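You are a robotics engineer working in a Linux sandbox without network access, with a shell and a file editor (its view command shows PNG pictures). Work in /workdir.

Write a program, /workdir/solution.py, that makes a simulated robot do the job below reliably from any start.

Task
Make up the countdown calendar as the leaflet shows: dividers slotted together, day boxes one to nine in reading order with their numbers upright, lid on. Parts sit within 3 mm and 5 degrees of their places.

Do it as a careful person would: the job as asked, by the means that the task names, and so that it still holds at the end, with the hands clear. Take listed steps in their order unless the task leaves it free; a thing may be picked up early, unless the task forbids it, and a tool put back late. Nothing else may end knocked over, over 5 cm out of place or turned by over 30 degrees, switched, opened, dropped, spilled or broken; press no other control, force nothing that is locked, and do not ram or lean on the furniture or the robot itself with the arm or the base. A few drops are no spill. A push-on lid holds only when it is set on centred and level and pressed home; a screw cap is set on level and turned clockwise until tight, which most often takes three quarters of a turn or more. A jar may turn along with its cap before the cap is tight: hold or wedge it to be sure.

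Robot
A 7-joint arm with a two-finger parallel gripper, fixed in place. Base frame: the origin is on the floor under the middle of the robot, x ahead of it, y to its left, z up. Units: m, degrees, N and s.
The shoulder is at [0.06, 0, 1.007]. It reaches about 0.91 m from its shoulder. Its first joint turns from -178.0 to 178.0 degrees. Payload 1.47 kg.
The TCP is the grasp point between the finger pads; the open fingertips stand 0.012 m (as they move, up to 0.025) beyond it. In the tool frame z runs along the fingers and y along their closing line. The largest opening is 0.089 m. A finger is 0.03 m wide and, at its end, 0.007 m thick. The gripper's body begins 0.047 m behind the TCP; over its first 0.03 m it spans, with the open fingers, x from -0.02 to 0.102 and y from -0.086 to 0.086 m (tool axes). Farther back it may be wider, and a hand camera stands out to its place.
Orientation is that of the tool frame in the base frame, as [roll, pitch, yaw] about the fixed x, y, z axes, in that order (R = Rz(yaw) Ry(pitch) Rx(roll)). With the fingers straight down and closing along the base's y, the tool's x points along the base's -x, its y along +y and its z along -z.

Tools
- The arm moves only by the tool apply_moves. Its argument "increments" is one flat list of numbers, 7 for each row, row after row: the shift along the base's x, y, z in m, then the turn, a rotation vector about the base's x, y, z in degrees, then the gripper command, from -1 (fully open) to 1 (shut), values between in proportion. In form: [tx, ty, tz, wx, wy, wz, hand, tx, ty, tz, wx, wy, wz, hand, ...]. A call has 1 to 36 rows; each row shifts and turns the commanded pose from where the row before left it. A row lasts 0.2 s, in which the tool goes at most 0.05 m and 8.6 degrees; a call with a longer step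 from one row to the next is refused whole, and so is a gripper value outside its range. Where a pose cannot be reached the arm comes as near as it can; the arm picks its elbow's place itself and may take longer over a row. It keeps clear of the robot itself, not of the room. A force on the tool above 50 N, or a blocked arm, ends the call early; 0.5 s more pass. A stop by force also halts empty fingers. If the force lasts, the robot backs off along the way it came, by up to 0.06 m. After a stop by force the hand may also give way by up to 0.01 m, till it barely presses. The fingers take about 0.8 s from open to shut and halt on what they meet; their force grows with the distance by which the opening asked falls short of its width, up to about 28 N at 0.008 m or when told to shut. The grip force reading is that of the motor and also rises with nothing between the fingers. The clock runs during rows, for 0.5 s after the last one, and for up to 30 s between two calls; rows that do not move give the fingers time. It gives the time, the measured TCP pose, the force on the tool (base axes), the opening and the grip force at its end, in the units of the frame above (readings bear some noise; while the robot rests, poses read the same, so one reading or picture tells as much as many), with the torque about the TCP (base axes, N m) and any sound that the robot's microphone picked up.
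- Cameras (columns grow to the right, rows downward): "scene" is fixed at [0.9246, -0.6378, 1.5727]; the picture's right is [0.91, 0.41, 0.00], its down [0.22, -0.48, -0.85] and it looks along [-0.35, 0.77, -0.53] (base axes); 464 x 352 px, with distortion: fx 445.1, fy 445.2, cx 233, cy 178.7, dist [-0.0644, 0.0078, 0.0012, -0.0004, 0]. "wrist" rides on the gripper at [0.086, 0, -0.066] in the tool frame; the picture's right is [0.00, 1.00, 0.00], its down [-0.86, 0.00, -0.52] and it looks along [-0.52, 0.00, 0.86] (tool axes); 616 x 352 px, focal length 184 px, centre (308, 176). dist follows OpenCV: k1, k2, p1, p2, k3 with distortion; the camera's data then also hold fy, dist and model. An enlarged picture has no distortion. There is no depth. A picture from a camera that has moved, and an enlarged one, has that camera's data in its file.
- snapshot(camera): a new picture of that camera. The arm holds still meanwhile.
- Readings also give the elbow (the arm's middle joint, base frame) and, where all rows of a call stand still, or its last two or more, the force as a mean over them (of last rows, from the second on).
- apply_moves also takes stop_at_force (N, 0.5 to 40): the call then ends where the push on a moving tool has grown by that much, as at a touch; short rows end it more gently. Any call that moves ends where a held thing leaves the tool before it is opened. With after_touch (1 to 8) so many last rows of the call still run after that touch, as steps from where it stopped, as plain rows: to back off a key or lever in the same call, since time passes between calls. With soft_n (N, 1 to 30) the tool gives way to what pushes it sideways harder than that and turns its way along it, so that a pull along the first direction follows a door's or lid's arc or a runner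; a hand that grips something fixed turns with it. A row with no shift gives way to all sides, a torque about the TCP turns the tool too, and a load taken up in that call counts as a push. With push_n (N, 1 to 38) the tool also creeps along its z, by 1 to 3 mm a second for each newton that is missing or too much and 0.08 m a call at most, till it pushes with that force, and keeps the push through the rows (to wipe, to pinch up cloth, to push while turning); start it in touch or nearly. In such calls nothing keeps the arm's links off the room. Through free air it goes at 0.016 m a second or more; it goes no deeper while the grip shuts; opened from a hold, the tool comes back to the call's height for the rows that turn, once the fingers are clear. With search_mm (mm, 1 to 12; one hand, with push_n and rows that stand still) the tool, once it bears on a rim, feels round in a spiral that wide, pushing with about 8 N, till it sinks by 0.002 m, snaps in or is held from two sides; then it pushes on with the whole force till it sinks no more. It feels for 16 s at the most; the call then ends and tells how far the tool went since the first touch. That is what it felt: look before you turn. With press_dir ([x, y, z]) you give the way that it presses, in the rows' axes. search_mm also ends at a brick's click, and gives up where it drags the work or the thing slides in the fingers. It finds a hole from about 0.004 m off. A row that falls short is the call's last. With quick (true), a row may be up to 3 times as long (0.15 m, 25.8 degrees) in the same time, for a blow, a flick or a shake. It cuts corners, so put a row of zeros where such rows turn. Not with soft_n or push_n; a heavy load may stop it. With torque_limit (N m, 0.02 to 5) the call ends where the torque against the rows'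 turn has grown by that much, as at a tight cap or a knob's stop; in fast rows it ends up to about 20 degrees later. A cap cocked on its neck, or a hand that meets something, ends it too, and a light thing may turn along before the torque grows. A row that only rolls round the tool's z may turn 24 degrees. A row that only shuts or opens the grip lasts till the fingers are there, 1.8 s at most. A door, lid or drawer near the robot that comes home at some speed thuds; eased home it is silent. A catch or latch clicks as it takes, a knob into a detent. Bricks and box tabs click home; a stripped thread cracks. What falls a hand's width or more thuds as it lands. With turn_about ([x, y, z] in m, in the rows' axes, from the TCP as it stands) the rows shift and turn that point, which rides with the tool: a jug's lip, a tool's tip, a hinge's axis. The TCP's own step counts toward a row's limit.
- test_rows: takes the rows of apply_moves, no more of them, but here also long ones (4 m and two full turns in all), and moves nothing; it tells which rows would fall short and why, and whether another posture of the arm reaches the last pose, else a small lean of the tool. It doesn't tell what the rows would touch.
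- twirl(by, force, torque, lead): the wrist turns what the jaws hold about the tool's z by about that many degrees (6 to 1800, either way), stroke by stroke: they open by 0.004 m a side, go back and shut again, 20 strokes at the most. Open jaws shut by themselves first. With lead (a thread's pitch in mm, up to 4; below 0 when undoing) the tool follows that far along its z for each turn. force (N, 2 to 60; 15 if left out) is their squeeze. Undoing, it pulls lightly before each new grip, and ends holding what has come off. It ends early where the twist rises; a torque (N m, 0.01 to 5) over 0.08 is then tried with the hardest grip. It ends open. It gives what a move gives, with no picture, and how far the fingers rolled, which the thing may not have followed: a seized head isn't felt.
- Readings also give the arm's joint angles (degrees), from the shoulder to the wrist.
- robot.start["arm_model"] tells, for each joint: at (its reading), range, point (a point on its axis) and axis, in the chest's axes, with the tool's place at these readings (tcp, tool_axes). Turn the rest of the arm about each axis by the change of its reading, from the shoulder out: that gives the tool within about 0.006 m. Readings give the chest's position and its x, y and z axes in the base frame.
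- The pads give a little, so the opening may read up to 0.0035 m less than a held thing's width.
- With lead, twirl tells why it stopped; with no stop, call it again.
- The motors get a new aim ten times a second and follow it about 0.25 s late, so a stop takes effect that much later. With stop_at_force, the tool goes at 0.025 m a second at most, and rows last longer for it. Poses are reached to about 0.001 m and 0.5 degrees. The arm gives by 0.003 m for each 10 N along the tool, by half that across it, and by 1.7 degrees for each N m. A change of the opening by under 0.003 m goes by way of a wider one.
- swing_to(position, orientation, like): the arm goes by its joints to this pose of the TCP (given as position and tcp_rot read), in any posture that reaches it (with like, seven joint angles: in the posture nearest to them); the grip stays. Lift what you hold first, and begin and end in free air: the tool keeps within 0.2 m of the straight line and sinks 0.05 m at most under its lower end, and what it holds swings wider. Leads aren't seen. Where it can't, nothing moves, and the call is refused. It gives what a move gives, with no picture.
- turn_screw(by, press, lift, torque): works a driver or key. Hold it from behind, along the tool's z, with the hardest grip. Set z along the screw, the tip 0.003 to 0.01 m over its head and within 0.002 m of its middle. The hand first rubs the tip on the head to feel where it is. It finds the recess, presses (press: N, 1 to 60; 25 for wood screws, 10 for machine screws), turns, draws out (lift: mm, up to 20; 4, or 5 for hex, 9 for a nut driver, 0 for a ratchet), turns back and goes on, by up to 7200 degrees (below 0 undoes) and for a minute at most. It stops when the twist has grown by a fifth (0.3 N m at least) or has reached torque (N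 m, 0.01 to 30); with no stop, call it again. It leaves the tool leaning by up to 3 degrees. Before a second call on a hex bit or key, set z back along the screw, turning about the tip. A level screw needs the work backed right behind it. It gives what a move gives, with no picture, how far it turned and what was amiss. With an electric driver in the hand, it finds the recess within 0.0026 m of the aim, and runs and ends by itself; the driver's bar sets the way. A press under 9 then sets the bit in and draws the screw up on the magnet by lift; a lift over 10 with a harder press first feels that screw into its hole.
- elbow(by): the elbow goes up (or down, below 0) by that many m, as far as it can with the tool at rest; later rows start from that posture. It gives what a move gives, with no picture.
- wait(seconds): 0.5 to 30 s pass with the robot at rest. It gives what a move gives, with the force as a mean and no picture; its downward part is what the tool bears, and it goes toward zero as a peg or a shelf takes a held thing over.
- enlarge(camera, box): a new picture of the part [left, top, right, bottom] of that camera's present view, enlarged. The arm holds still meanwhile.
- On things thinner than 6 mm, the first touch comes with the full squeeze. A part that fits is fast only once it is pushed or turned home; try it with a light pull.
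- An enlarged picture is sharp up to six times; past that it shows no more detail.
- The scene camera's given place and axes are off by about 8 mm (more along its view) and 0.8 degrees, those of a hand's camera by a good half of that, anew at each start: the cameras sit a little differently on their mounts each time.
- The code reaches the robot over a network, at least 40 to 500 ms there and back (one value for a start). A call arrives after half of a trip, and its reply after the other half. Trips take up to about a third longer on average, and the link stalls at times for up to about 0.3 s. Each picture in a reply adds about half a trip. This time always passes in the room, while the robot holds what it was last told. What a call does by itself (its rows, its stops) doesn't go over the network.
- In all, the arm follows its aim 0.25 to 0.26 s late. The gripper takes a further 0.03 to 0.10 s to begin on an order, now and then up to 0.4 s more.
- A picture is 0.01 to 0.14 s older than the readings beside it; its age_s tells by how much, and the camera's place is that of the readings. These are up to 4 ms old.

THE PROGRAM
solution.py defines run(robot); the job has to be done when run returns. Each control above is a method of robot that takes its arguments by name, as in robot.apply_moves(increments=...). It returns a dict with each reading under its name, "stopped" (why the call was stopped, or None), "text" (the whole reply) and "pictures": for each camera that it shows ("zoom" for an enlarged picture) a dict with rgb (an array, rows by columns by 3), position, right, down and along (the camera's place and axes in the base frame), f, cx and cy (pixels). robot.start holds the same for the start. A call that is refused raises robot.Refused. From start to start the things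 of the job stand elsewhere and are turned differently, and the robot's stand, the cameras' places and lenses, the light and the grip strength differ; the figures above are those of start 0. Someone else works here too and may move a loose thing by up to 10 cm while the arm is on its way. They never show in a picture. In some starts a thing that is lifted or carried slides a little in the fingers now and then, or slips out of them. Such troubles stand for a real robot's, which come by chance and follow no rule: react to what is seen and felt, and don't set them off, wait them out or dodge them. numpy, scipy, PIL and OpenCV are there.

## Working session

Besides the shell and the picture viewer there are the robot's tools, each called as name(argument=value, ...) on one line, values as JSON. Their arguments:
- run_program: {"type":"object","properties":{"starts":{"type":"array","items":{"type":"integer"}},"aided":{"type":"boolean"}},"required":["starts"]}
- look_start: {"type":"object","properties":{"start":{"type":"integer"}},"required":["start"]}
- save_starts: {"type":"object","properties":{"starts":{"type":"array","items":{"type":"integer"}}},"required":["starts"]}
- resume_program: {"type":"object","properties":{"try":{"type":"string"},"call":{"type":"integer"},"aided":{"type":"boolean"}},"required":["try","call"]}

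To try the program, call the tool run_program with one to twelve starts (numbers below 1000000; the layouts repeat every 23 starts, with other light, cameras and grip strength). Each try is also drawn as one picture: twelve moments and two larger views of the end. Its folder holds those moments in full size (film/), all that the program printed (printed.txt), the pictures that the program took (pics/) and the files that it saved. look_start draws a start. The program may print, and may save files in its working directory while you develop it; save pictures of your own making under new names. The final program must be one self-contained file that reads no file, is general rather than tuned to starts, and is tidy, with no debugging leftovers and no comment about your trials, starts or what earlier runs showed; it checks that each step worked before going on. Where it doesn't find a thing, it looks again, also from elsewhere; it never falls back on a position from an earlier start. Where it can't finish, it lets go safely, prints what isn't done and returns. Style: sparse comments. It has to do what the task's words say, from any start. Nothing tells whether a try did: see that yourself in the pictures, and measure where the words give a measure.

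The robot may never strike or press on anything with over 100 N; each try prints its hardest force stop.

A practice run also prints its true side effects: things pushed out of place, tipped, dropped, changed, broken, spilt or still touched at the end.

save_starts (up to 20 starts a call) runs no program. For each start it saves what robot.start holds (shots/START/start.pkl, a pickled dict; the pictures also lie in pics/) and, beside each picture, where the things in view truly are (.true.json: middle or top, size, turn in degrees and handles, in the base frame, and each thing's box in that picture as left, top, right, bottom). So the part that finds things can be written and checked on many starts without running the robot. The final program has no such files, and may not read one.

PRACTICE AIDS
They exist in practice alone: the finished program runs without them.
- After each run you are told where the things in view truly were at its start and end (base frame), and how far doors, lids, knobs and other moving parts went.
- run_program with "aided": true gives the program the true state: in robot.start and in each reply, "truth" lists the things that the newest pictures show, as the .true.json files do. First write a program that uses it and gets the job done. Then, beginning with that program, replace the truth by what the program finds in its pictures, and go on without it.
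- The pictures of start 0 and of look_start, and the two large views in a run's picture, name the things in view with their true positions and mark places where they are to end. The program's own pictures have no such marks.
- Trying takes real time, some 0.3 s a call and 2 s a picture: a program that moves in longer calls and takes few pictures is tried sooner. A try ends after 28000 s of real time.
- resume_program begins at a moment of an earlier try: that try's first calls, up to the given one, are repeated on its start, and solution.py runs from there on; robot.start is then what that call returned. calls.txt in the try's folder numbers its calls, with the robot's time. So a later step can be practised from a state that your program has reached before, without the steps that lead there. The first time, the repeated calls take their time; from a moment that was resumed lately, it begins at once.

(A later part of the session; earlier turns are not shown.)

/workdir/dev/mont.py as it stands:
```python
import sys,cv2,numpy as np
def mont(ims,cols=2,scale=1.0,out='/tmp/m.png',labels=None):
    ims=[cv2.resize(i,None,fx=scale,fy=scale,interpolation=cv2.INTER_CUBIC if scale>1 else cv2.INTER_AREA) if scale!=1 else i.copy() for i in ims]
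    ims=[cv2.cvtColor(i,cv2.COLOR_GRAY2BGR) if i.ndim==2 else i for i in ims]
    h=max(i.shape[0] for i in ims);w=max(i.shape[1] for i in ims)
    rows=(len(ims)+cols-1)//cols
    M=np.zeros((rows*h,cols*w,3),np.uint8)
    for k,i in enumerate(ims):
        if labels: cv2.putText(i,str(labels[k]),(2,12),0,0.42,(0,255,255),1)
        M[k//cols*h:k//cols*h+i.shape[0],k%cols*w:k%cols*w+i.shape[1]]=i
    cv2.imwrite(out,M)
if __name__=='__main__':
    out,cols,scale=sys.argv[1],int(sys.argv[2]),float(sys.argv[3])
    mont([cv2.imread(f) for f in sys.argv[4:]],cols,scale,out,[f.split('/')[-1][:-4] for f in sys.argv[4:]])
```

```bash
cd /workdir && cat src/20_edges.py src/30_case.py
```

```text
def line(a, b, step):
    """Points along a segment, each with its direction."""
    a, b = np.array(a, float), np.array(b, float)
    n = max(int(np.linalg.norm(b - a) / step), 1)
    return np.hstack([a + (np.arange(n)[:, None] + 0.5) / n * (b - a), np.tile(unit(b - a), (n, 1))])


def square(half, z, step, gap=0.0):
    """Edge points of a square, anticlockwise from above."""
    side = line([-half + gap, -half, z], [half - gap, -half, z], step)
    return np.vstack([np.hstack([side[:, :3] @ rz(a).T, side[:, 3:] @ rz(a).T]) for a in (0, 90, 180, 270)])


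def placed(pose, edges):
    return np.hstack([pose(edges[:, :3]), edges[:, 3:] @ pose.R.T])


def across(view, edges):
    """Pixels of edge points, and unit normals that point to the left of each edge as the camera sees it."""
    uv = view.project(edges[:, :3])
    along = unit(view.project(edges[:, :3] + 1e-4 * edges[:, 3:]) - uv)
    return uv, np.stack([along[:, 1], -along[:, 0]], -1)


def profiles(view, uv, normal, reach, image=None, spread=1.5):
    """The picture along each normal in half-pixel steps, averaged a little along the edge."""
    steps = np.arange(-np.ceil(reach * 2), np.ceil(reach * 2) + 1) / 2
    along = np.stack([-normal[:, 1], normal[:, 0]], -1)
    grid = uv[:, None] + steps[None, :, None] * normal[:, None]
    return steps, sum(view.sample(grid + s * spread * along[:, None], image) for s in (-1, -0.5, 0, 0.5, 1)) / 5


def slope(profile):
    """Change per pixel along the profiles, smoothed."""
    kernel = np.array([-1, -3, -4, 0, 4, 3, 1], np.float32) / 13
    padded = np.concatenate([profile[:, :1]] * 3 + [profile] + [profile[:, -1:]] * 3, 1)
    return sum(k * padded[:, i:i + profile.shape[1]] for i, k in enumerate(kernel) if k)


def peaks(steps, strength, reach, fits=1.0):
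    """Offset and worth of the best local maximum in each row; nearer ones and those that fit are preferred."""
    middle = strength[:, 1:-1]
    worth = (strength * fits)[:, 1:-1]
    top = (middle >= strength[:, :-2]) & (middle >= strength[:, 2:]) & (np.abs(steps[1:-1]) <= reach)
    i = np.argmax(np.where(top, worth * np.exp(-0.7 * (steps[1:-1] / reach) ** 2), -1e9), 1)
    rows = np.arange(len(strength))
    a, b, c = (strength[rows, i + k] for k in (0, 1, 2))
    offset = steps[i + 1] + np.clip(0.25 * (a - c) / np.minimum(a - 2 * b + c, -1e-6), -0.5, 0.5)
    return offset, np.where(top.any(1), worth[rows, i], 0)


def solve(residuals, n, scale, prior=None, rounds=6):
    """Robust Gauss-Newton from zero. residuals(x) gives errors and weights; prior gives each unknown's spread."""
    x = np.zeros(n)
    stiffness = np.zeros(n) + 1e-9 if prior is None else 1 / np.asarray(prior, float) ** 2
    r0, weight = residuals(x)
    J = np.column_stack([(residuals(x + 0.01 * e)[0] - r0) / 0.01 for e in np.eye(n)])
    for k in range(rounds):
        r = r0 + J @ x
        w = weight / (1 + (r / (scale * max(3 - k, 1))) ** 2) ** 2
        x = -np.linalg.solve((J.T * w) @ J + np.diag(stiffness), (J.T * w) @ r0)
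    return x, r0 + J @ x


class Plan:
    """A grid on a level plane, for looking at pictures from straight above."""

    def __init__(self, frame, half_x, half_y, step):
        self.frame, self.step = frame, step
        self.middle = np.array([round(half_x / step), round(half_y / step)])
        x, y = np.meshgrid(*(np.arange(-m, m + 1) * step for m in self.middle))
        self.points = frame(np.stack([x, y, 0 * x], -1))

    def of(self, view):
        """The picture laid on the grid, and where it is valid."""
        uv = view.project(self.points)
        blur = 0.45 * self.step / max(view.pixel_size(self.frame.p), 1e-5)
        image = cv2.GaussianBlur(view.rgb, (0, 0), min(blur, 6)) if blur > 0.6 else view.rgb
        valid = view.inside(uv, 1)
        if view.tool is not None:
            coarse = self.points[::3, ::3]
            hidden = hidden_by_hand(view, coarse.reshape(-1, 3)).reshape(coarse.shape[:2])
            hidden = cv2.dilate(hidden.astype(np.uint8), np.ones((3, 3), np.uint8))
            valid &= hidden.repeat(3, 0).repeat(3, 1)[:valid.shape[0], :valid.shape[1]] == 0
        return view.sample(uv, image), valid

    def point(self, column, row):
        return self.frame([*((np.array([column, row]) - self.middle) * self.step), 0])

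    def turned(self, image, angle):
        """The image on this grid turned about its middle, and a function from its pixels to points."""
        R = rz(angle)[:2, :2]
        M = np.column_stack([R, self.middle - R @ self.middle])
        out = cv2.warpAffine(image, M, image.shape[1::-1], flags=cv2.INTER_LINEAR | cv2.WARP_INVERSE_MAP)
        return out, lambda column, row: self.point(*(M @ [column, row, 1]))


def shifted(image, dx, dy):
    return cv2.warpAffine(image, np.array([[1, 0, -dx], [0, 1, -dy]], float), image.shape[1::-1])


def best_pixel(score):
    _, value, _, where = cv2.minMaxLoc(score.astype(np.float32))
    return value, where


def tint(rgb):
    """Colour without brightness: red against green, and blue against both."""
    log = np.log(np.asarray(rgb, np.float32) + 8)
    return np.stack([log[..., 0] - log[..., 1], log[..., 2] - (log[..., 0] + log[..., 1]) / 2], -1)


class Paint:
    """Tells how much a colour is like that of one part."""

    def __init__(self, tint, tolerance):
        self.tint, self.tolerance = np.asarray(tint), tolerance

    def __call__(self, rgb):
        rgb = np.asarray(rgb, np.float32)
        level = rgb.max(-1, keepdims=True)
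        shade = np.exp([self.tint[0] / 2, -self.tint[0] / 2, self.tint[1]])
        shade = shade / shade.max()
        # Very bright light clips the strongest channel, and dim light dulls the colour.
        glare = np.clip(rgb[..., np.argsort(shade)[1], None] / np.sort(shade)[1], 255, 400)
        expected = np.where(level > 248, np.minimum(shade * glare, 255), shade * (level + 8) - 8)
        expected = np.maximum(expected, 8 * shade)
        distance = np.linalg.norm(tint(rgb) - tint(expected), axis=-1)
        return (1 / (1 + (distance / self.tolerance) ** 4) * np.clip(level[..., 0] / 12 - 0.7, 0, 1)).astype(np.float32)


def ring(step, inner, outer):
    n = int(outer / step) + 1
    radius = np.hypot(*np.mgrid[-n:n + 1, -n:n + 1]) * step
    kernel = ((radius >= inner) & (radius <= outer)).astype(np.float32)
    return kernel / kernel.sum()


def corners(half_x, half_y, low, high):
    return np.array([[x, y, z] for x in (-half_x, half_x) for y in (-half_y, half_y) for z in (low, high)])


class Marks:
    """Edge points of a model, matched with where a picture shows them."""

    def __init__(self, view, points, uv, normal, weight):
        self.view, self.points, self.uv, self.normal, self.weight = view, points, uv, normal, weight

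    def errors(self, pose):
        """In millimetres."""
        pixels = ((self.view.project(pose(self.points)) - self.uv) * self.normal).sum(1)
        return pixels * self.view.pixel_size(pose.p) * 1000


def fit_pose(match, pose, reaches, prior, axes=np.eye(3)):
    """Refines a pose on edges. match(pose, reach) gives Marks; prior is in mm and degrees about the axes."""
    for reach in reaches:
        marks = match(pose, reach)
        weight = np.concatenate([m.weight for m in marks])
        if len(weight) < 8:
            return pose, 0.0

        def changed(x):
            return pose.moved(axes @ x[:3] / 1000, axes @ x[3:])

        def residuals(x):
            trial = changed(x)
            return np.concatenate([m.errors(trial) for m in marks]), weight

        x, errors = solve(residuals, 6, 400 * reach, prior)
        pose = changed(x)
    return pose, float(np.mean(np.minimum(weight, 1) / (1 + (errors / (500 * reaches[-1])) ** 2)))


# The case's frame lies in the middle of its rim, with the label toward -y.
RIM_OUT, RIM_IN, LINER_IN = 0.083, 0.078, 0.074
CASE_HEIGHT, CASE_DEPTH, LINER_DROP, PITCH = 0.062, 0.054, 0.006, 0.050
BOARD_HALF, BOARD_THICK = (0.39, 0.16), 0.008


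def find_board(views, z, shoulder):
    """The board's pose, y pointing away from the robot, and the share of it that shows green."""
    plan = Plan(Pose([shoulder[0], shoulder[1], z]), 1.1, 1.1, 0.008)
    green, seen = 0.0, 0.0
    for view in views:
        image, valid = plan.of(view)
        t = tint(image)
        green = green + valid * ((t[..., 0] < -0.10) & (np.abs(t[..., 1]) < 0.35))
        seen = seen + valid
    votes = np.where(green > 0, 1.0, -0.25 * (seen > 0)).astype(np.float32)
    size = tuple(int(2 * half / plan.step) | 1 for half in BOARD_HALF)
    found = []
    for angle in range(0, 180, 2):
        image, point = plan.turned(votes, angle)
        value, where = best_pixel(cv2.blur(image, size, borderType=cv2.BORDER_CONSTANT))
        found.append((value, angle, point(*where)))
    value, angle, middle = max(found, key=lambda f: f[0])
    if rz(angle)[:, 1] @ (middle - shoulder) < 0:
        angle += 180
    return Pose(middle, rz(angle)), value


def spot_case(view, near, spread, angles, heights):
    """Looks for the rim's bright square. Returns a score and a pose."""
    best = (-1.0, near)
    step = 0.002
    band, side, length = 0.0055 / step, (RIM_OUT + RIM_IN) / 2 / step, int(0.14 / step) | 1
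    for dz in heights:
        centre = view.cam.p + (near.p - view.cam.p) * (1 - dz / (view.cam.p[2] - near.p[2]))
        plan = Plan(Pose(centre, near.R), spread + 0.125, spread + 0.125, step)
        image, valid = plan.of(view)
        layers = np.dstack([np.log(image[..., 2] + 10), valid]).astype(np.float32)
        for angle in angles:
            both, point = plan.turned(layers, angle)
            light, ok = both[..., 0], both[..., 1] > 0.99
            sides = []
            for dx, dy in ((1, 0), (0, 1)):
                a, b = (light - shifted(light, s * band * dx, s * band * dy) for s in (1, -1))
                ridge = np.where(ok, np.clip(np.minimum(a, b), -0.1, 0.3), 0.03).astype(np.float32)
                ridge = cv2.blur(ridge, (1, length) if dx else (length, 1))
                sides += [shifted(ridge, s * side * dx, s * side * dy) for s in (1, -1)]
            sides = np.sort(sides, 0)
            value, where = best_pixel((sides[0] + 2 * sides[1] + sides[2]) / 4)
            if value > best[0]:
                best = (value, Pose(point(*where), near.R @ rz(angle)))
    return best


def rim_marks(view, case, reach, hidden=None):
    points, places, normals, weights = [], [], [], []
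    pixels = max(reach / view.pixel_size(case.p), 1.2)
    for half, sign in ((RIM_OUT, 1), (RIM_IN, -1)):
        model = square(half, 0, 0.003, 0.006)
        edges = placed(case, model)
        uv, normal = across(view, edges)
        steps, profile = profiles(view, uv, normal, pixels + 2)
        offset, height = peaks(steps, sign * slope(profile[..., 2]), pixels)
        ok = view.inside(uv, 3) & ~hidden_by_hand(view, edges[:, :3])
        if hidden is not None:
            ok &= ~hidden(edges[:, :3])
        points.append(model[ok, :3])
        places.append((uv + offset[:, None] * normal)[ok])
        normals.append(normal[ok])
        weights.append(np.clip(height[ok] / 8, 0, 1))
    return Marks(view, *map(np.concatenate, (points, places, normals, weights)))


def fit_case(view, case, prior=(3, 3, 0.5, 0.02, 0.02, 2), hidden=None):
    return fit_pose(lambda pose, reach: [rim_marks(view, pose, reach, hidden)], case,
                    (0.003, 0.002, 0.0012, 0.001), prior)


def calibrate(views, mount, case):
    """The camera's true mount and the case's pose, from pictures of the rim taken with the hand turned many ways."""
    marks = []
    for view in views:
        _, pose = spot_case(view, case, 0.035, (-3, -1, 1, 3), np.arange(-0.02, 0.021, 0.005))
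        pose, support = fit_case(view, pose, (5, 5, 5, 1, 1, 2))
        if support > 0.45:
            marks.append(rim_marks(view, pose, 0.001))
    if len(marks) < 4:
        raise Trouble("the case's rim was not seen often enough to calibrate the camera")
    weight = np.concatenate([m.weight for m in marks])

    def changed(x):
        return mount @ Pose(x[:3] / 1000, turn(x[3:6])), case.moved(x[6:9] / 1000, [0, 0, x[9]])

    def residuals(x):
        trial_mount, trial_case = changed(x)
        for m in marks:
            m.view.cam = m.view.tool @ trial_mount
        return np.concatenate([m.errors(trial_case) for m in marks]), weight

    for scale in (10, 3, 1, 0.4, 0.4):
        x, errors = solve(residuals, 10, scale, [10] * 3 + [2] * 3 + [20] * 3 + [5])
        mount, case = changed(x)
    for view in views:
        view.cam = view.tool @ mount
    return mount, case, float(np.median(np.abs(errors)))


def rim_white(views, case):
    """The colour of white in this light."""
    points = case(square((RIM_OUT + RIM_IN) / 2, 0, 0.004)[:, :3])
    colours = []
    for view in views:
        uv = view.project(points)
        colours.append(view.sample(uv[view.inside(uv) & ~hidden_by_hand(view, points)]))
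    colours = np.vstack(colours)
    level = colours.max(1)
    return np.median(tint(colours[level <= max(240, np.percentile(level, 15))]), 0)


def label_share(view, case, white):
    """The share of the case's front wall that shows red."""
    x, z = np.meshgrid(np.linspace(-0.062, 0.062, 32), np.linspace(-0.044, -0.016, 8))
    points = case(np.column_stack([x.ravel(), np.full(x.size, -RIM_OUT), z.ravel()]))
    colour = tint(view.sample(view.project(points))) - white
    return float(np.mean((colour[:, 0] > 0.4) & (colour[:, 0] > -0.9 * colour[:, 1])))
```

```bash
cd /workdir && cat src/60_parts.py
```

```text
class Setback(Exception):
    """A step went wrong in a way that a new look and a new try can mend."""


def pinch(point, yaw, lean, width):
    """The tool with its fingertips' middle at the point, leaning about the closing line with the camera's side up."""
    R = rz(yaw) @ DOWN @ turn([0, lean, 0])
    return Pose(point - fingertip(width) * R[:, 2], R)


def knob_pinch(base, yaw, lean, width):
    """A grasp of a knob that keeps the fingertips' lower corner just clear of its base."""
    aside = rz(yaw) @ [-0.006 * np.clip(lean / 25, -1, 1), 0, 0.015 * abs(np.sin(np.radians(lean)))]
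    return pinch(base + aside, yaw, lean, width)


class Part:
    """A thing to be put into the case.

    seats are its right poses in the case's frame. gates are the heights above the seat at which it enters a narrow
    place, each with the way to keep to there. slack is how far above its seat it may touch down and still be in.
    centre is the point that the fingers close on."""
    centre = np.zeros(3)
    slack = 0.011

    def __init__(self, job):
        self.job, self.arm = job, job.arm
        self.near = None

    def gripped(self, held):
        """The pose in the tool's frame after the pads have centred and squared the part."""
        axis = held.R[:, 2]
        R = turn(np.degrees(np.cross(axis, unit(axis * [1, 0, 1])))) @ held.R
        return Pose(held(self.centre) * [1, 0, 1] - R @ self.centre, R)


class Divider(Part):
    width, gap, standoff, hover, force = CARD_THICK, 0.016, 0.040, 0.012, 3.0
    shape = corners(CARD_HALF, CARD_THICK / 2, -CARD_HEIGHT, 0)
    gates = [(CASE_DEPTH, np.zeros(3))]
    play = np.array([1, 0, 0])

    def __init__(self, job, kind, side):
        super().__init__(job)
        self.kind, self.paint, self.name = kind, card_paint(kind, job.white), f"{kind} divider"
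        frame = Pose(R=rz(0 if kind == "brown" else 90))
        self.seats = [frame @ Pose([0, side * PITCH / 2, CARD_HEIGHT - CASE_DEPTH], rz(a)) for a in (0, 180)]
        self.blocks = [(self.seats[0].raised(-CARD_HEIGHT / 2), np.array([CARD_HALF, CARD_THICK / 2, CARD_HEIGHT / 2]))]

    def locate(self):
        rack, kinds = self.job.find_rack()
        if self.kind not in kinds:
            raise Setback(f"no {self.name} stands in the rack")
        return rack @ Pose([0, RACK_SLOTS[kinds.index(self.kind)], 0])

    def grasps(self):
        for yaw in (0, 180):
            for lean in (0, 5, 10, 15, 20, 25, 30, 35):
                for along in (0, -0.006, 0.006):
                    grasp = pinch(np.array([along, 0, -0.014]), yaw, lean, self.width)
                    for roll in (0, -4, 4):
                        yield lean + 1500 * abs(along) + 2 * abs(roll), Pose(R=turn([roll, 0, 0])) @ grasp

    def confirm(self, pose):
        pose, support = fit_card(self.arm.look(pose(self.shape), 20), pose, self.paint)
        return pose if support > 0.5 else None

    def gripped(self, held):
        normal = held.R[:, 1] * np.sign(held.R[1, 1])
        return Pose(held.p * [1, 0, 1], turn(np.degrees(np.cross(normal, [0, 1, 0]))) @ held.R)

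    def in_hand(self, held, wide):
        pose = self.arm.pose @ held
        ends = {side: pose([[side * CARD_HALF, 0, 0]]) for side in (1, -1)}
        views = {side: self.arm.look(end) for side, end in ends.items() if wide.project(end)[0, 1] < 0.88 * wide.size[1]}
        pose, score = fit_held_card(views, pose, self.paint)
        return self.arm.pose.inv() @ pose if score > 0.3 else held

    def seated(self, seat):
        pose, support = fit_card(self.arm.look(seat(self.shape), 20), seat, self.paint)
        return support > 0.4 and np.linalg.norm(pose.p - seat.p) < 0.003


class DayBox(Part):
    width, gap, standoff, hover, force = 2 * KNOB_RADIUS, 0.028, 0.040, 0.012, 2.5
    shape = corners(BOX_HALF, BOX_HALF, -BOX_HEIGHT, 0)
    centre = KNOB_AT + 0.006 * UP
    play = np.array([1, 1, 0])

    def __init__(self, job, number):
        super().__init__(job)
        self.paint, self.name = BoxPaint(number, job.white), f"day box {number}"
        cell = np.array([(number - 1) % 3 - 1, 1 - (number - 1) // 3, 0])
        self.seats = [Pose(PITCH * cell + (BOX_HEIGHT - CASE_DEPTH) * UP)]
        self.gates = [(CASE_DEPTH - LINER_DROP, -0.001 * cell)] * int(cell.any()) + [(CARD_HEIGHT, 0.0004 * cell)]
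        self.blocks = [(self.seats[0].raised(-BOX_HEIGHT / 2), np.array([BOX_HALF, BOX_HALF, BOX_HEIGHT / 2])),
                       (self.seats[0] @ Pose(self.centre), np.array([KNOB_RADIUS, KNOB_RADIUS, KNOB_HEIGHT / 2]))]
        self.view = None

    def spot(self, views, count):
        plan = Plan(self.job.board.raised(BOX_HEIGHT - 0.004), 0.56, 0.34, 0.0025)
        return [point + 0.004 * UP for score, point in spot_box(views, self.paint, plan, count) if score > 0.12]

    def places(self):
        if self.near is not None:
            yield self.near
        yield from self.spot(self.job.overview, 3)
        yield from self.spot(self.job.look_over(), 6)

    def locate(self):
        for near in self.places():
            self.view = self.job.look_at(near + corners(0.05, 0.05, -0.02, 0), 0.18)
            if self.view is None:
                continue
            pose, support = find_box(self.view, self.paint, near, 0.025)
            if support > 0.55 and number_by_colour(self.view, pose, self.job.white) == self.paint.number:
                return pose
        raise Setback(f"{self.name} was not found")

    def grasps(self):
        for yaw in range(0, 360, 15):
            for lean in (0, 6, 12, 18, 24, 30, 36, 42, -10, -20):
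                cost = 1.5 * abs(lean) + 0.1 * abs(wrap(yaw, 90))
                yield cost, knob_pinch(KNOB_AT + 0.002 * UP, yaw, lean, self.width)

    def confirm(self, pose):
        view = self.arm.look(pose(self.shape), 20)
        alone, support = fit_box([view], pose, self.paint, (4, 4, 2, 2, 2, 4))
        both, agreement = fit_box([view, self.view], alone, self.paint, reaches=(0.0015, 0.001, 0.0007))
        return both if min(support, agreement) > 0.5 else None

    def in_hand(self, held, wide):
        tool = self.arm.pose
        view = self.arm.look((tool @ held)(self.shape), 20)
        best = (None, 0.45)
        for slide, pitch, spin in [(0, 0, 0), (4, 0, 0), (0, 12, 0), (0, -12, 0), (0, 0, 12), (0, 0, -12)]:
            start = held.moved([0, 0, slide / 1000], [0, pitch, spin])
            pose, support = fit_box([view], tool @ self.gripped(start), self.paint, (2, 0.3, 2, 0.4, 4, 4), axes=tool.R)
            if support > best[1]:
                best = (tool.inv() @ pose, support)
            if support > 0.75:
                break
        return best[0]

    def seated(self, seat):
        view = self.arm.look(seat(self.shape), 20)
        pose, support = fit_box([view], seat, self.paint, (2, 2, 1, 1, 1, 2), (0.002, 0.0012, 0.001),
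                                hidden=lambda points: points[:, 2] < seat.p[2] - 0.003)
        return support > 0.3 and np.linalg.norm(pose.p - seat.p) < 0.003


class Lid(Part):
    name = "lid"
    width, gap, standoff, hover, force = 2 * LID_KNOB_RADIUS, 0.042, 0.065, 0.05, 3.0
    shape = corners(LID_HALF, LID_HALF, -LID_THICK, 0)
    centre = 0.012 * UP
    seats = [Pose((LID_THICK - LINER_DROP) * UP, rz(a)) for a in (0, 90, 180, 270)]
    gates = [(LINER_DROP, np.zeros(3))]
    play = np.array([1, 1, 0])
    slack = 0.0025
    blocks = []
    view = None

    def spot(self, views):
        found = [spot_lid(view, self.job.board.raised(LID_THICK), 0.5, 0.26, self.job.white) for view in views]
        return [pose.p for score, pose in sorted(found, key=lambda f: -f[0]) if score > 0.15]

    def places(self):
        if self.near is not None:
            yield self.near
        yield from self.spot(self.job.look_over())

    def locate(self):
        for near in self.places():
            self.view = self.job.look_at(near + corners(0.11, 0.11, 0, 0), 0.26)
            if self.view is None:
                continue
            score, pose = spot_lid(self.view, Pose(near), 0.03, 0.03, self.job.white)
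            pose, support = fit_lid([self.view], pose, self.job.white)
            if score > 0.2 and support > 0.4:
                return pose
        raise Setback("the lid was not found")

    def grasps(self):
        for yaw in range(15, 360, 30):
            for lean in (0, 6, 12, 18, 24, 30):
                yield 1.5 * lean + 0.1 * abs(wrap(yaw - 45, 90)), knob_pinch(0.004 * UP, yaw, lean, self.width)

    def confirm(self, pose):
        view = self.arm.look()
        alone, support = fit_lid([view], pose, self.job.white)
        both, agreement = fit_lid([view, self.view], alone, self.job.white, reaches=(0.002, 0.0012, 0.001))
        return both if min(support, agreement) > 0.35 else None

    def in_hand(self, held, wide):
        tool = self.arm.pose
        pose, support = fit_lid([wide], tool @ held, self.job.white, (1, 0.3, 1, 0.3, 1, 2), axes=tool.R)
        return tool.inv() @ pose if support > 0.3 else held

    def seated(self, seat):
        """Presses on each corner; all four have to lie low."""
        arm = self.arm
        for corner in seat(corners(0.058, 0.058, 0, 0)[::2][[0, 1, 3, 2]]):
            touch = pinch(corner, heading(arm.outward(corner)) - 180, 0, 0)
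            self.job.travel(touch.raised(0.012), self.job.case.p[2] + 0.06, grip=SHUT)
            arm.move(touch.raised(-0.004), speed=0.001, stop_at_force=5)
            if arm.pose.p[2] - touch.p[2] > 0.0025:
                return False
        return True
```

```bash
cd /workdir && cat src/70_job.py; cat dev/harness.py dev/build.sh dev/lib.py dev/lg.sh
```

```text
def distance_to(blocks, points):
    """The least distance from these points to any of the blocks; negative inside one."""
    least = np.inf
    for pose, half in blocks:
        q = np.abs((points - pose.p) @ pose.R) - half
        least = min(least, (np.linalg.norm(np.maximum(q, 0), axis=1) + np.minimum(q.max(1), 0)).min())
    return least


def wall_blocks():
    wall = Pose([0, (RIM_OUT + RIM_IN) / 2, -CASE_HEIGHT / 2]), np.array([RIM_OUT, (RIM_OUT - RIM_IN) / 2, CASE_HEIGHT / 2])
    liner = Pose([0, (RIM_IN + LINER_IN) / 2, -CASE_HEIGHT / 2 - LINER_DROP]), np.array([RIM_IN, 0.002, CASE_HEIGHT / 2])
    return [(Pose(R=rz(a)) @ pose, half) for pose, half in (wall, liner) for a in (0, 90, 180, 270)]


class Job:
    def __init__(self, robot):
        self.robot, self.arm = robot, Arm(robot)
        self.board = self.case = self.rack = self.white = self.holding = None
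        self.overview = []
        self.blocks = wall_blocks()

    # Moving

    @property
    def clear_height(self):
        """How high the TCP has to be to pass over everything with what it holds."""
        rim = self.board.p[2] + CASE_HEIGHT
        if self.holding is None:
            return rim + 0.045
        part, held = self.holding
        return rim + 0.014 + max(0.031, self.arm.aim.p[2] - (self.arm.aim @ held)(part.shape)[:, 2].min())

    def check_hold(self):
        if self.holding is not None and self.arm.opening < 0.5 * self.holding[0].width:
            part, held = self.holding
            self.holding = None
            part.near = flat((self.arm.pose @ held).p) + (self.board.p[2] - part.shape[:, 2].min()) * UP
            raise Setback(f"the {part.name} slipped out of the fingers")

    def go(self, goal, **options):
        arrived = self.arm.move(goal, **options)
        if not arrived:
            reason = self.arm.stopped
            self.arm.move(rest=2)
            self.check_hold()
            raise Setback(f"a move was stopped: {reason}")
        self.check_hold()

    def travel(self, goal, height=0.0, grip=None):
        """Up, across and down."""
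        arm = self.arm
        height = max(height, self.clear_height)
        pace = dict(speed=0.03, spin=6.0) if self.holding else {}
        if arm.aim.p[2] < height - 0.003:
            self.go(arm.aim.raised(height - arm.aim.p[2]), speed=0.02)
        self.go(goal.raised(max(height - goal.p[2], 0)), grip=grip, rest=1, **pace)
        if goal.p[2] < height - 0.001:
            self.go(goal, speed=0.005, stop_at_force=6)

    def look_at(self, points, distance):
        """A picture of these points from nearly straight above, or None if the arm can't get there."""
        middle = points.mean(0)
        eyes = [(0.5 * abs(slant - 12) + 200 * extra, middle + (distance + extra) * turn(slant * rz(a)[:, 0])[:, 2])
                for slant in (12, 24) for a in range(0, 360, 45) for extra in (0, 0.06)]
        pose = self.arm.viewpoint(points, eyes, self.clear_height)
        if pose is None:
            return None
        self.travel(pose, grip=SHUT)
        return self.arm.look(points)

    # Finding the work

    def find_board(self):
        arm, start = self.arm, self.robot.start["pictures"]
        views = [View(start["scene"]), arm.view(start["wrist"])]
        level = arm.shoulder[2] - 0.26
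        self.board, share = find_board(views, level, arm.shoulder)
        for swing in (-40, 0, 40, 80):
            if share > 0.25:
                return
            eye = flat(arm.shoulder) + 0.4 * rz(swing)[:, 0] + (level + 0.36) * UP
            arm.move(hand_pose(eye, swing - 180, -20 * rz(swing)[:, 1]), rest=1)
            views.append(arm.look())
            self.board, share = find_board(views, level, arm.shoulder)
        if share < 0.15:
            raise Trouble("the project board was not found")

    def look_over(self):
        """Three pictures along the board."""
        arm, board = self.arm, self.board
        R = hand_pose(board.p, board.yaw - 90, 25 * board.R[:, 0]).R
        stations = sorted((board([x, -0.02, 0.35]) for x in (-0.28, 0.28)), key=lambda p: np.linalg.norm(p - arm.aim.p))
        self.overview = []
        for eye in (stations[0], np.mean(stations, 0), stations[1]):
            pose = Pose(eye - R @ arm.mount.p, R)
            while not arm.reaches(pose) and np.linalg.norm(flat(pose.p - arm.shoulder)) > 0.4:
                pose = pose.moved(-0.01 * arm.outward(pose.p))
            self.travel(pose, grip=SHUT)
            self.overview.append(arm.look())
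        return self.overview

    def spot_case(self, heights):
        near = self.board.raised(CASE_HEIGHT)
        score, case = spot_case(self.overview[1], near, 0.17, range(0, 90, 3), heights)
        for view, x in zip(self.overview[::2], (1, -1)):
            if score < 0.09:
                below = Pose(flat(view.cam.p) + near.p[2] * UP, near.R)
                score, case = max((score, case), spot_case(view, below, 0.17, range(0, 90, 3), heights), key=lambda f: f[0])
        if score < 0.06:
            raise Setback("the case was not found")
        return case

    def calibrate(self):
        """Learns where the hand camera truly sits by looking at the case's rim with the hand turned many ways."""
        arm = self.arm
        self.board, _ = find_board(self.look_over(), self.board.p[2], arm.shoulder)
        case = self.spot_case(np.arange(-0.04, 0.041, 0.01))
        views = []
        for roll, height, lean, ahead in ((0, 0.16, 0, 0.04), (60, 0.14, -18, -0.03), (140, 0.10, 0, 0.02),
                                          (60, 0.09, 0, 0.02), (-60, 0.14, -18, -0.03), (-140, 0.10, 0, 0.02)):
            frame = rz(heading(arm.outward(case.p)) - 180 - roll)
            pose = hand_pose(case.p + frame @ [ahead, 0, height], heading(frame[:, 0]), lean * frame[:, 1])
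            while not arm.reaches(pose) and np.linalg.norm(flat(pose.p - arm.shoulder)) > 0.5:
                pose = pose.moved(-0.01 * arm.outward(pose.p))
            self.travel(pose)
            views.append(arm.look(case(corners(0.1, 0.1, 0, 0))))
        mount, case, error = calibrate(views + self.overview, arm.mount, case)
        if error > 0.4:
            raise Setback("the pictures of the case do not agree")
        arm.mount, self.case, self.white = mount, case, rim_white(views, case)
        self.board, _ = find_board(self.overview, case.p[2] - CASE_HEIGHT, arm.shoulder)

    def find_label(self):
        """Turns the case's frame so that the label is at its front."""
        arm = self.arm
        walls = [self.case @ Pose(R=rz(a)) for a in (0, 90, 180, 270)]
        shares = []
        for wall in sorted(walls, key=lambda wall: -wall.R[:, 1] @ arm.outward(wall.p)):
            points = wall(corners(RIM_OUT, 0, -CASE_HEIGHT, 0) + [0, -RIM_OUT, 0])
            eyes = [(200 * abs(x) + 100 * z, wall([x, -RIM_OUT - y, z]))
                    for x in (0, -0.06, 0.06) for y, z in ((0.10, 0.16), (0.07, 0.18), (0.10, 0.24))]
            pose = arm.viewpoint(points, eyes, self.clear_height)
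            if pose is not None:
                self.travel(pose)
                shares.append((label_share(arm.look(points), wall, self.white), wall))
                if shares[-1][0] > 0.55:
                    break
        share, wall = max(shares, key=lambda s: s[0], default=(0, None))
        if share < 0.3:
            raise Setback("the case's label was not found")
        self.case = wall

    def find_case(self):
        """Finds the case anew after it has been moved."""
        self.look_over()
        case = self.spot_case([0])
        view = self.look_at(case(corners(0.1, 0.1, 0, 0)), 0.24)
        if view is None:
            raise Setback("the case is out of reach")
        case, support = fit_case(view, spot_case(view, case, 0.02, (-3, -1, 1, 3), [0])[1])
        if support < 0.4:
            raise Setback("the case was not found")
        self.case = case
        self.find_label()

    def find_rack(self):
        for _ in range(2):
            if self.rack is None:
                score, self.rack = max((spot_rack(view, self.board, self.white, self.case) for view in self.overview),
                                       key=lambda f: f[0])
            view = self.look_at(self.rack(corners(0.09, 0.085, 0, 0)), 0.22)
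            if view is not None:
                _, rack = spot_rack(view, self.board, self.white, self.case)
                rack, kinds, worth = fit_rack(view, rack, self.white)
                if worth > 0.5:
                    self.rack = rack
                    return rack, kinds
            self.rack = None
            self.look_over()
        raise Setback("the rack with the dividers was not found")

    # Planning

    def clearance(self, tool, opening):
        points = tool(hand_points(opening))
        return min(distance_to(self.blocks, self.case.inv()(points)), points[:, 2].min() - self.board.p[2] + BOARD_THICK)

    def trespass(self, tool):
        """How far the hand reaches into the room behind the board, where the leaflet leans."""
        points = self.board.inv()(tool(hand_points(0.02)))
        return max((points[:, 1] - BOARD_HALF[1] - 0.05 - 0.5 * points[:, 2])[np.abs(points[:, 0]) < 0.35].max(initial=0), 0)

    def can_work(self, tool, rise, opening):
        return self.arm.reaches(tool) and self.arm.reaches(tool.raised(rise)) and self.clearance(tool, opening) > 0.0015

    def seat_for(self, part, held):
        """A seat that the part can be put into as it is held, or None."""
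        tools = [(seat, self.case @ seat @ held.inv()) for seat in part.seats]
        tools.sort(key=lambda t: abs(self.arm.roll(t[1])))
        return next((seat for seat, tool in tools if self.can_work(tool, 0.07, part.width + 0.007)), None)

    def choose_grasp(self, part, pose):
        options = [(cost + 0.03 * abs(self.arm.roll(pose @ grasp)), grasp) for cost, grasp in part.grasps()]
        best = (np.inf, None)
        for cost, grasp in sorted(options, key=lambda option: option[0]):
            if cost >= best[0]:
                break
            if self.can_work(pose @ grasp, 0.08, part.gap + 0.002):
                cost += 1500 * self.trespass(pose @ grasp) + 22 * (self.seat_for(part, grasp.inv()) is None)
                best = min(best, (cost, grasp), key=lambda option: option[0])
        if best[1] is None:
            raise Setback(f"the {part.name} cannot be reached where it lies")
        return best[1]

    # Handling

    def pick(self, part):
        arm = self.arm
        pose = part.locate()
        part.near = pose.p
        grasp = self.choose_grasp(part, pose)
        self.travel((pose @ grasp).raised(part.standoff), grip=grip_for(part.gap))
        arm.settle((pose @ grasp).raised(part.standoff), 0.0015)
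        pose = part.confirm(pose)
        if pose is None:
            raise Setback(f"the {part.name} is no longer where it was seen")
        goal = pose @ grasp
        above = goal.moved(0.018 * pose.R[:, 2])
        self.go(above, speed=0.005, stop_at_force=4)
        arm.settle(above)
        if not arm.move(goal, speed=0.002, stop_at_force=3) and arm.pose.p[2] > goal.p[2] + 0.003:
            raise Setback(f"the fingers met something on their way to the {part.name}")
        arm.settle(goal, 0.001)
        arm.set_grip(SHUT)
        if abs(arm.opening - part.width) > min(0.003, 0.6 * part.width):
            self.let_go(part)
            raise Setback(f"the grasp of the {part.name} failed")
        self.holding = part, part.gripped(arm.pose.inv() @ pose)
        self.go(arm.aim.moved(0.02 * unit(pose.R[:, 2] + UP)), speed=0.004, stop_at_force=12)

    def let_go(self, part):
        self.holding = None
        self.arm.move(grip=grip_for(self.arm.opening + 0.007), rest=2)
        self.arm.move(self.arm.aim.raised(0.012), speed=0.004)
        self.arm.move(self.arm.aim.raised(0.035), speed=0.02, rest=1)

    def sight(self, part):
        """Hovers over the part's seat and measures the case and the part in the hand. Returns the seat."""
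        arm = self.arm
        for _ in range(4):
            held = self.holding[1]
            seat = self.seat_for(part, held)
            if seat is None:
                return None
            hover = (self.case @ seat @ held.inv()).raised(part.hover - seat.p[2] - part.shape[:, 2].min())
            if np.linalg.norm(flat(hover.p - arm.aim.p)) > 0.01:
                self.travel(hover, hover.p[2])
            self.go(hover, speed=0.01, rest=1)
            wide = arm.look()
            case, support = fit_case(wide, self.case)
            if support < 0.4:
                self.find_case()
                continue
            self.case = case
            held = part.in_hand(held, wide)
            self.check_hold()
            if held is None:
                return None
            self.holding = part, held
            if self.seat_for(part, held) is seat:
                return seat
        return None

    def lower(self, goal, speed, force):
        """Lowers the held part to the goal. Returns the force on it if it comes to bear on something, or None."""
        arm = self.arm
        for _ in range(5):
            if arm.move(goal, speed=speed, stop_at_force=force):
                break
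            self.check_hold()
            arm.move(arm.aim.raised(-0.0008), rest=5)
            self.check_hold()
            push = np.array(arm.reading["mean force"])
            if push[2] > 1.0 + 0.4 * np.linalg.norm(push[:2]):
                return push
            goal = goal.moved(0.00015 * flat(push))
        self.check_hold()
        return None

    def insert(self, part, seat, nudge):
        """One try at lowering the part into its seat. Returns None if it got there, or else the force that stopped it."""
        arm = self.arm
        goal = (self.case @ seat).moved(self.case.R @ nudge) @ self.holding[1].inv()
        legs = []
        for height, way in part.gates:
            lane = goal.moved(self.case.R @ way)
            legs += [(lane.raised(height + 0.003), 0.003, True), (lane.raised(max(height - 0.003, 0.002)), 0.0008, False)]
        legs += [(goal.raised(0.004), 0.0025, False), (goal.raised(-0.005), 0.001, False)]
        for pose, speed, exact in legs:
            if pose.p[2] > arm.aim.p[2] + 0.001 and not exact:
                continue
            push = self.lower(pose, speed, part.force)
            if push is not None:
                return None if arm.pose.p[2] < goal.p[2] + part.slack else push
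            if exact:
                arm.settle(pose)
        return None

    def caught_side(self, part, seat, push):
        """The side or corner at which the part bears, in its own frame."""
        arm = self.arm
        depth = (arm.pose @ self.holding[1])(part.shape)[:, 2].min() - arm.pose.p[2]
        torque = arm.torque() - np.cross(depth * UP, push)
        side = (self.case @ seat).inv()(arm.pose.p + np.cross(UP, torque) / push[2]) * part.play
        return np.where(np.abs(side) > 0.45 * np.abs(side).max(), np.sign(side), 0)

    def place(self, part):
        """Puts the held part into its seat and returns that seat's pose."""
        arm = self.arm
        for _ in range(3):
            seat = self.sight(part)
            if seat is None:
                break
            nudge = np.zeros(3)
            for _ in range(3):
                push = self.insert(part, seat, nudge)
                if push is None:
                    self.let_go(part)
                    return self.case @ seat
                nudge = nudge - 0.0008 * seat.R @ self.caught_side(part, seat, push)
                self.go(arm.aim.raised(0.004), speed=0.002)
        self.put_aside()
        raise Setback(f"the {part.name} has to be grasped anew")

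    def free_spots(self, radius):
        """Bare places on the board within easy reach, best first."""
        plan = Plan(self.board, *BOARD_HALF, 0.004)
        pictures = [plan.of(view) for view in self.look_over()]
        colours = tint(np.vstack([image[valid] for image, valid in pictures]))
        paint = Paint(np.median(colours[colours[:, 0] - self.white[0] < -0.15], 0), 0.2)
        bare = sum(valid * (paint(image) - 0.6) for image, valid in pictures) > 0
        room = cv2.distanceTransform(np.pad(bare, 1).astype(np.uint8), cv2.DIST_L2, 3)[1:-1, 1:-1] * plan.step
        span = np.linalg.norm((plan.points - self.arm.shoulder)[..., :2], axis=-1)
        score = np.minimum(room, radius + 0.02) - 0.5 * np.maximum(np.abs(span - 0.48) - 0.08, 0) - 0.01 * span
        for _ in range(8):
            _, where = best_pixel(score)
            yield plan.point(*where)
            cv2.circle(score, where, 8, -1, -1)

    def put_aside(self):
        """Sets the held part down on the board."""
        part, held = self.holding
        for spot in self.free_spots(np.linalg.norm(part.shape[0, :2])):
            top = spot - part.shape[:, 2].min() * UP
            tools = [Pose(top, rz(a)) @ held.inv() for a in range(0, 360, 20)]
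            tools = [tool for tool in tools if self.can_work(tool, 0.08, part.gap) and not self.trespass(tool)]
            if tools:
                tool = min(tools, key=lambda tool: abs(self.arm.roll(tool)))
                self.travel(tool.raised(0.06))
                if self.lower(tool.raised(0.012), 0.005, 4) is None:
                    self.lower(tool.raised(-0.012), 0.0015, 3)
                    self.let_go(part)
                    part.near = top
                    return
        raise Trouble(f"there is no room to set the {part.name} down")

    def install(self, part):
        for _ in range(6):
            try:
                if self.holding is None:
                    self.pick(part)
                seat = self.place(part)
                part.near = seat.p
                if part.seated(seat):
                    self.blocks += part.blocks
                    return
                print(f"the {part.name} does not sit right")
            except Setback as setback:
                print(setback)
        raise Trouble(f"the {part.name} could not be put in its place")

    def prepare(self):
        self.find_board()
        for step in (self.calibrate, self.find_label):
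            for tries_left in (2, 1, 0):
                try:
                    step()
                    break
                except Setback as setback:
                    if not tries_left:
                        raise Trouble(setback)


def run(robot):
    job = Job(robot)
    job.prepare()
    parts = [Divider(job, kind, side) for kind in ("brown", "grey") for side in (1, -1)]
    parts += [DayBox(job, number) for number in range(1, 10)] + [Lid(job)]
    for part in parts:
        job.install(part)
    job.go(job.arm.aim.raised(0.12))


import pickle,time,traceback
_DATA=[];_OUT=None;_CTX=['start'];_JOB=[None];_TRUTH=[None]
def _f(x):
    if isinstance(x,Pose): return 'P(%.1f %.1f %.1f y%.1f t%.1f)'%(*x.p*1e3,x.yaw if x.R[2,2]>0 else hand_angles(x)[0],min(x.tilt,180-x.tilt))
    if isinstance(x,np.ndarray): return '['+' '.join('%.1f'%v for v in x.ravel()[:8]*1e3)+']'
    if isinstance(x,(float,np.floating)): return '%.3g'%x
    if isinstance(x,(tuple,list)): return '('+' '.join(_f(v) for v in x)+')'
    if isinstance(x,View): return 'V%d'%getattr(x,'n',-1)
    if isinstance(x,Part): return x.name
    return str(x)
def _log(*a): print(*[_f(x) for x in a],file=_OUT,flush=True)
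def _near(p,name):
    T=[t for t in (_TRUTH[0] or []) if t['name'].split()[-1]==name]
    if not T: return None
    return min(T,key=lambda t:np.linalg.norm(np.array(t['centre'])-p))
def _vs(part,pose):
    if pose is None or not _TRUTH[0]: return ''
    name,dz,per={'Divider':('divider',-.017,180),'DayBox':('box',-.0098,360),'Lid':('lid',.0075,90)}[type(part).__name__]
    c=pose([0,0,dz]); t=_near(c,name)
    return 'no truth' if t is None else 'ERR %s yaw %.1f tilt %.1f/%s'%(_f(c-np.array(t['centre'])),wrap(pose.yaw-t['yaw'],per),pose.tilt,t['tilt'])
def _wrap(cls,name,show=None):
    f=getattr(cls,name)
    def g(self,*a,**k):
        _CTX.append(name); t0=time.process_time()
        try: r=f(self,*a,**k)
        except Exception as e:
            if not getattr(e,'seen',0): _log(' '*len(_CTX)+name,'RAISED',repr(e)[:200]); e.seen=1
            raise
        finally: _CTX.pop()
        if show:
            s=show(self,r,*a)
            if s is not None: _log(' '*len(_CTX)+name,*s,*(['cpu%.0f'%(time.process_time()-t0)] if time.process_time()-t0>8 else []))
        return r
    setattr(cls,name,g)
class _Spy:
    def __init__(s,r): s._r=r; s.start=r.start; s.n=0
    def __getattr__(s,n):
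        f=getattr(s._r,n)
        def g(**k):
            r=f(**k); s.n+=1
            if r.get('truth') is not None and n in('snapshot','enlarge'): _TRUTH[0]=r['truth']
            st=r.get('stopped')
            if st and 'changed by as much' not in st: _log('   !!',s.n,st[:200],'open',r.get('opening'))
            for line in r['text'].split('\n'):
                if any(w in line for w in('sound','heard','click','thud','crack')): _log('   ~~',s.n,line[:150])
            return r
        return g
_look=Arm.look
def _look2(self,*a,**k):
    v=_look(self,*a,**k); v.n=len(_DATA); j=_JOB[0]
    ok,buf=cv2.imencode('.png',v.rgb.astype(np.uint8))
    _DATA.append(dict(tag='/'.join(_CTX[1:]),png=buf,f=v.f[0],cx=v.centre[0]+.5,cy=v.centre[1]+.5,position=v.told.p,right=v.told.R[:,0],down=v.told.R[:,1],along=v.told.R[:,2],cam=(v.cam.p,v.cam.R),truth=_TRUTH[0],tool=(v.tool.p,v.tool.R),opening=v.opening,
        info=dict(call=self.robot.n,part=_PART[0],white=j.white,case=j.case and (j.case.p,j.case.R),board=j.board and (j.board.p,j.board.R),held=j.holding and (j.holding[1].p,j.holding[1].R))))
    return v
Arm.look=_look2
_PART=[None];_GO_ON=True
_inst=Job.install
def _inst2(self,part,*a):
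    _PART[0]=part.name; _log('==',part.name,'call',self.robot.n,'view',len(_DATA),'t',self.arm.reading['clock'])
    try: return _inst(self,part,*a)
    except Trouble:
        if not _GO_ON: raise
        _log('XX FAILED',part.name)
Job.install=_inst2
_SUP=[]
_fp=fit_pose
def fit_pose(*a,**k):
    r=_fp(*a,**k); _SUP.append(r[1]); return r
def _sup(n): return 'sup '+' '.join('%.2f'%s for s in _SUP[-n:])+' V%d'%(len(_DATA)-1)
_ls=label_share
def label_share(*a):
    r=_ls(*a); _log('  label',r); return r
_wrap(Job,'calibrate',lambda s,r:(s.case,'mount',s.arm.mount.p,'white',s.white,'board',s.board))
_wrap(Job,'find_label',lambda s,r:(s.case,))
_wrap(Job,'find_case',lambda s,r:(s.case,))
_wrap(Job,'look_over',lambda s,r:('V%d'%(len(_DATA)-1),))
_wrap(Job,'find_rack',lambda s,r:r)
_wrap(Job,'choose_grasp',lambda s,r,part,pose:(r,))
_wrap(Job,'pick',lambda s,r,part:(s.holding[1].inv(),'open',s.arm.opening*1e3))
_wrap(Job,'sight')
_wrap(Job,'put_aside',lambda s,r:('done',))
_wrap(Job,'caught_side',lambda s,r,*a:(r/1e3,))
_wrap(Job,'lower',lambda s,r,goal,*a:None if r is None else ('bears: part',s.case.inv()@s.arm.pose@s.holding[1],'F',r/1e3))
_wrap(Job,'insert',lambda s,r,part,seat,nudge:('in' if r is None else 'CAUGHT','nudge',nudge,'off seat',(s.case@seat).inv()@s.arm.pose@s.holding[1]))
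for _c in (Divider,DayBox,Lid):
    _wrap(_c,'locate',lambda s,r:(r,_vs(s,r),_sup(1)))
    _wrap(_c,'confirm',lambda s,r,p:(r,_vs(s,r),_sup(2)))
    _wrap(_c,'in_hand',lambda s,r,held,*a:(None,_sup(1)) if r is None else ('change',r.p-held.p,rotvec(r.R@held.R.T)/1e3,_vs(s,s.arm.pose@r),_sup(2)))
    _wrap(_c,'seated',lambda s,r,seat:(r,_vs(s,seat),_sup(1)))
_init=Job.__init__
def _init2(self,robot): _JOB[0]=self; _init(self,robot)
Job.__init__=_init2
_run=run
def run(robot):
    global _OUT
    _OUT=open('log.txt','w'); t0=time.time()
    try: _run(_Spy(robot))
    except Exception: _log(traceback.format_exc()); raise
    finally:
        _log('END calls',_JOB[0].robot.n,'views',len(_DATA),'cpu',time.process_time())
        pickle.dump(_DATA,open('views.pkl','wb'))
cd /workdir; cat src/*.py dev/harness.py $1 > solution.py; python3 -c "import ast;ast.parse(open('/workdir/solution.py').read())"
import glob,pickle,sys,json,os
sys.path.insert(0,'/workdir/dev')
from mont import mont
for _f in sorted(glob.glob('/workdir/src/*.py')): exec(compile(open(_f).read(),_f,'exec'))
np.set_printoptions(precision=2,suppress=True,linewidth=200)
def unpack(d,mount=None):
    if 'png' in d: d['rgb']=cv2.imdecode(d['png'],1)
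    v=View(d)
    if d.get('tool') is not None:
        v.tool=Pose(*d['tool']); v.opening=d['opening']
        if mount is not None: v.cam=v.tool@mount
        elif 'cam' in d: v.cam=Pose(*d['cam'])
    return v
def bgr(v): return np.ascontiguousarray(np.clip(v.rgb if hasattr(v,'rgb') else v,0,255).astype(np.uint8)[...,::-1])
def draw(im,uv,col=(0,0,255),s=1):
    for p in np.reshape(uv,(-1,2)):
        if np.all(np.abs(p)<5000): cv2.circle(im,(int(round((p[0]+.5)*s-.5)),int(round((p[1]+.5)*s-.5))),0 if s==1 else 1,col,-1)
    return im
def dataset(run):
    D=pickle.load(open(run+'/data.pkl','rb'));c=pickle.load(open(run+'/cal.pkl','rb'))
    M=Pose(*c['M']);V=[]
    for d in D['views']:
        v=unpack(d,M);v.tag=d['tag'];v.at=d.get('at');v.truth=d.get('truth');V.append(v)
    return V,D['truth'],Pose(*c['C']),c['white'],Pose(*c['board'])
def views(run):
    V=[]
    for d in pickle.load(open(run+'/views.pkl','rb')):
        v=unpack(d); v.tag=d['tag']; v.truth=d.get('truth'); v.info=d.get('info'); V.append(v)
    return V
# lg.sh run part-regex : log sections, without repeats
awk -v pat="$2" '/^==/{on=($0~pat)} on' runs/$1/log.txt | grep -v -e 'RAISED Setback(.no ' -e 'look_over' | awk '!(/find_rack/ && seen[$NF $(NF-1) $(NF-2) $(NF-3)]++)' | sed 's/P(/(/; s/^ *//' | cut -c1-${3:-130}
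```

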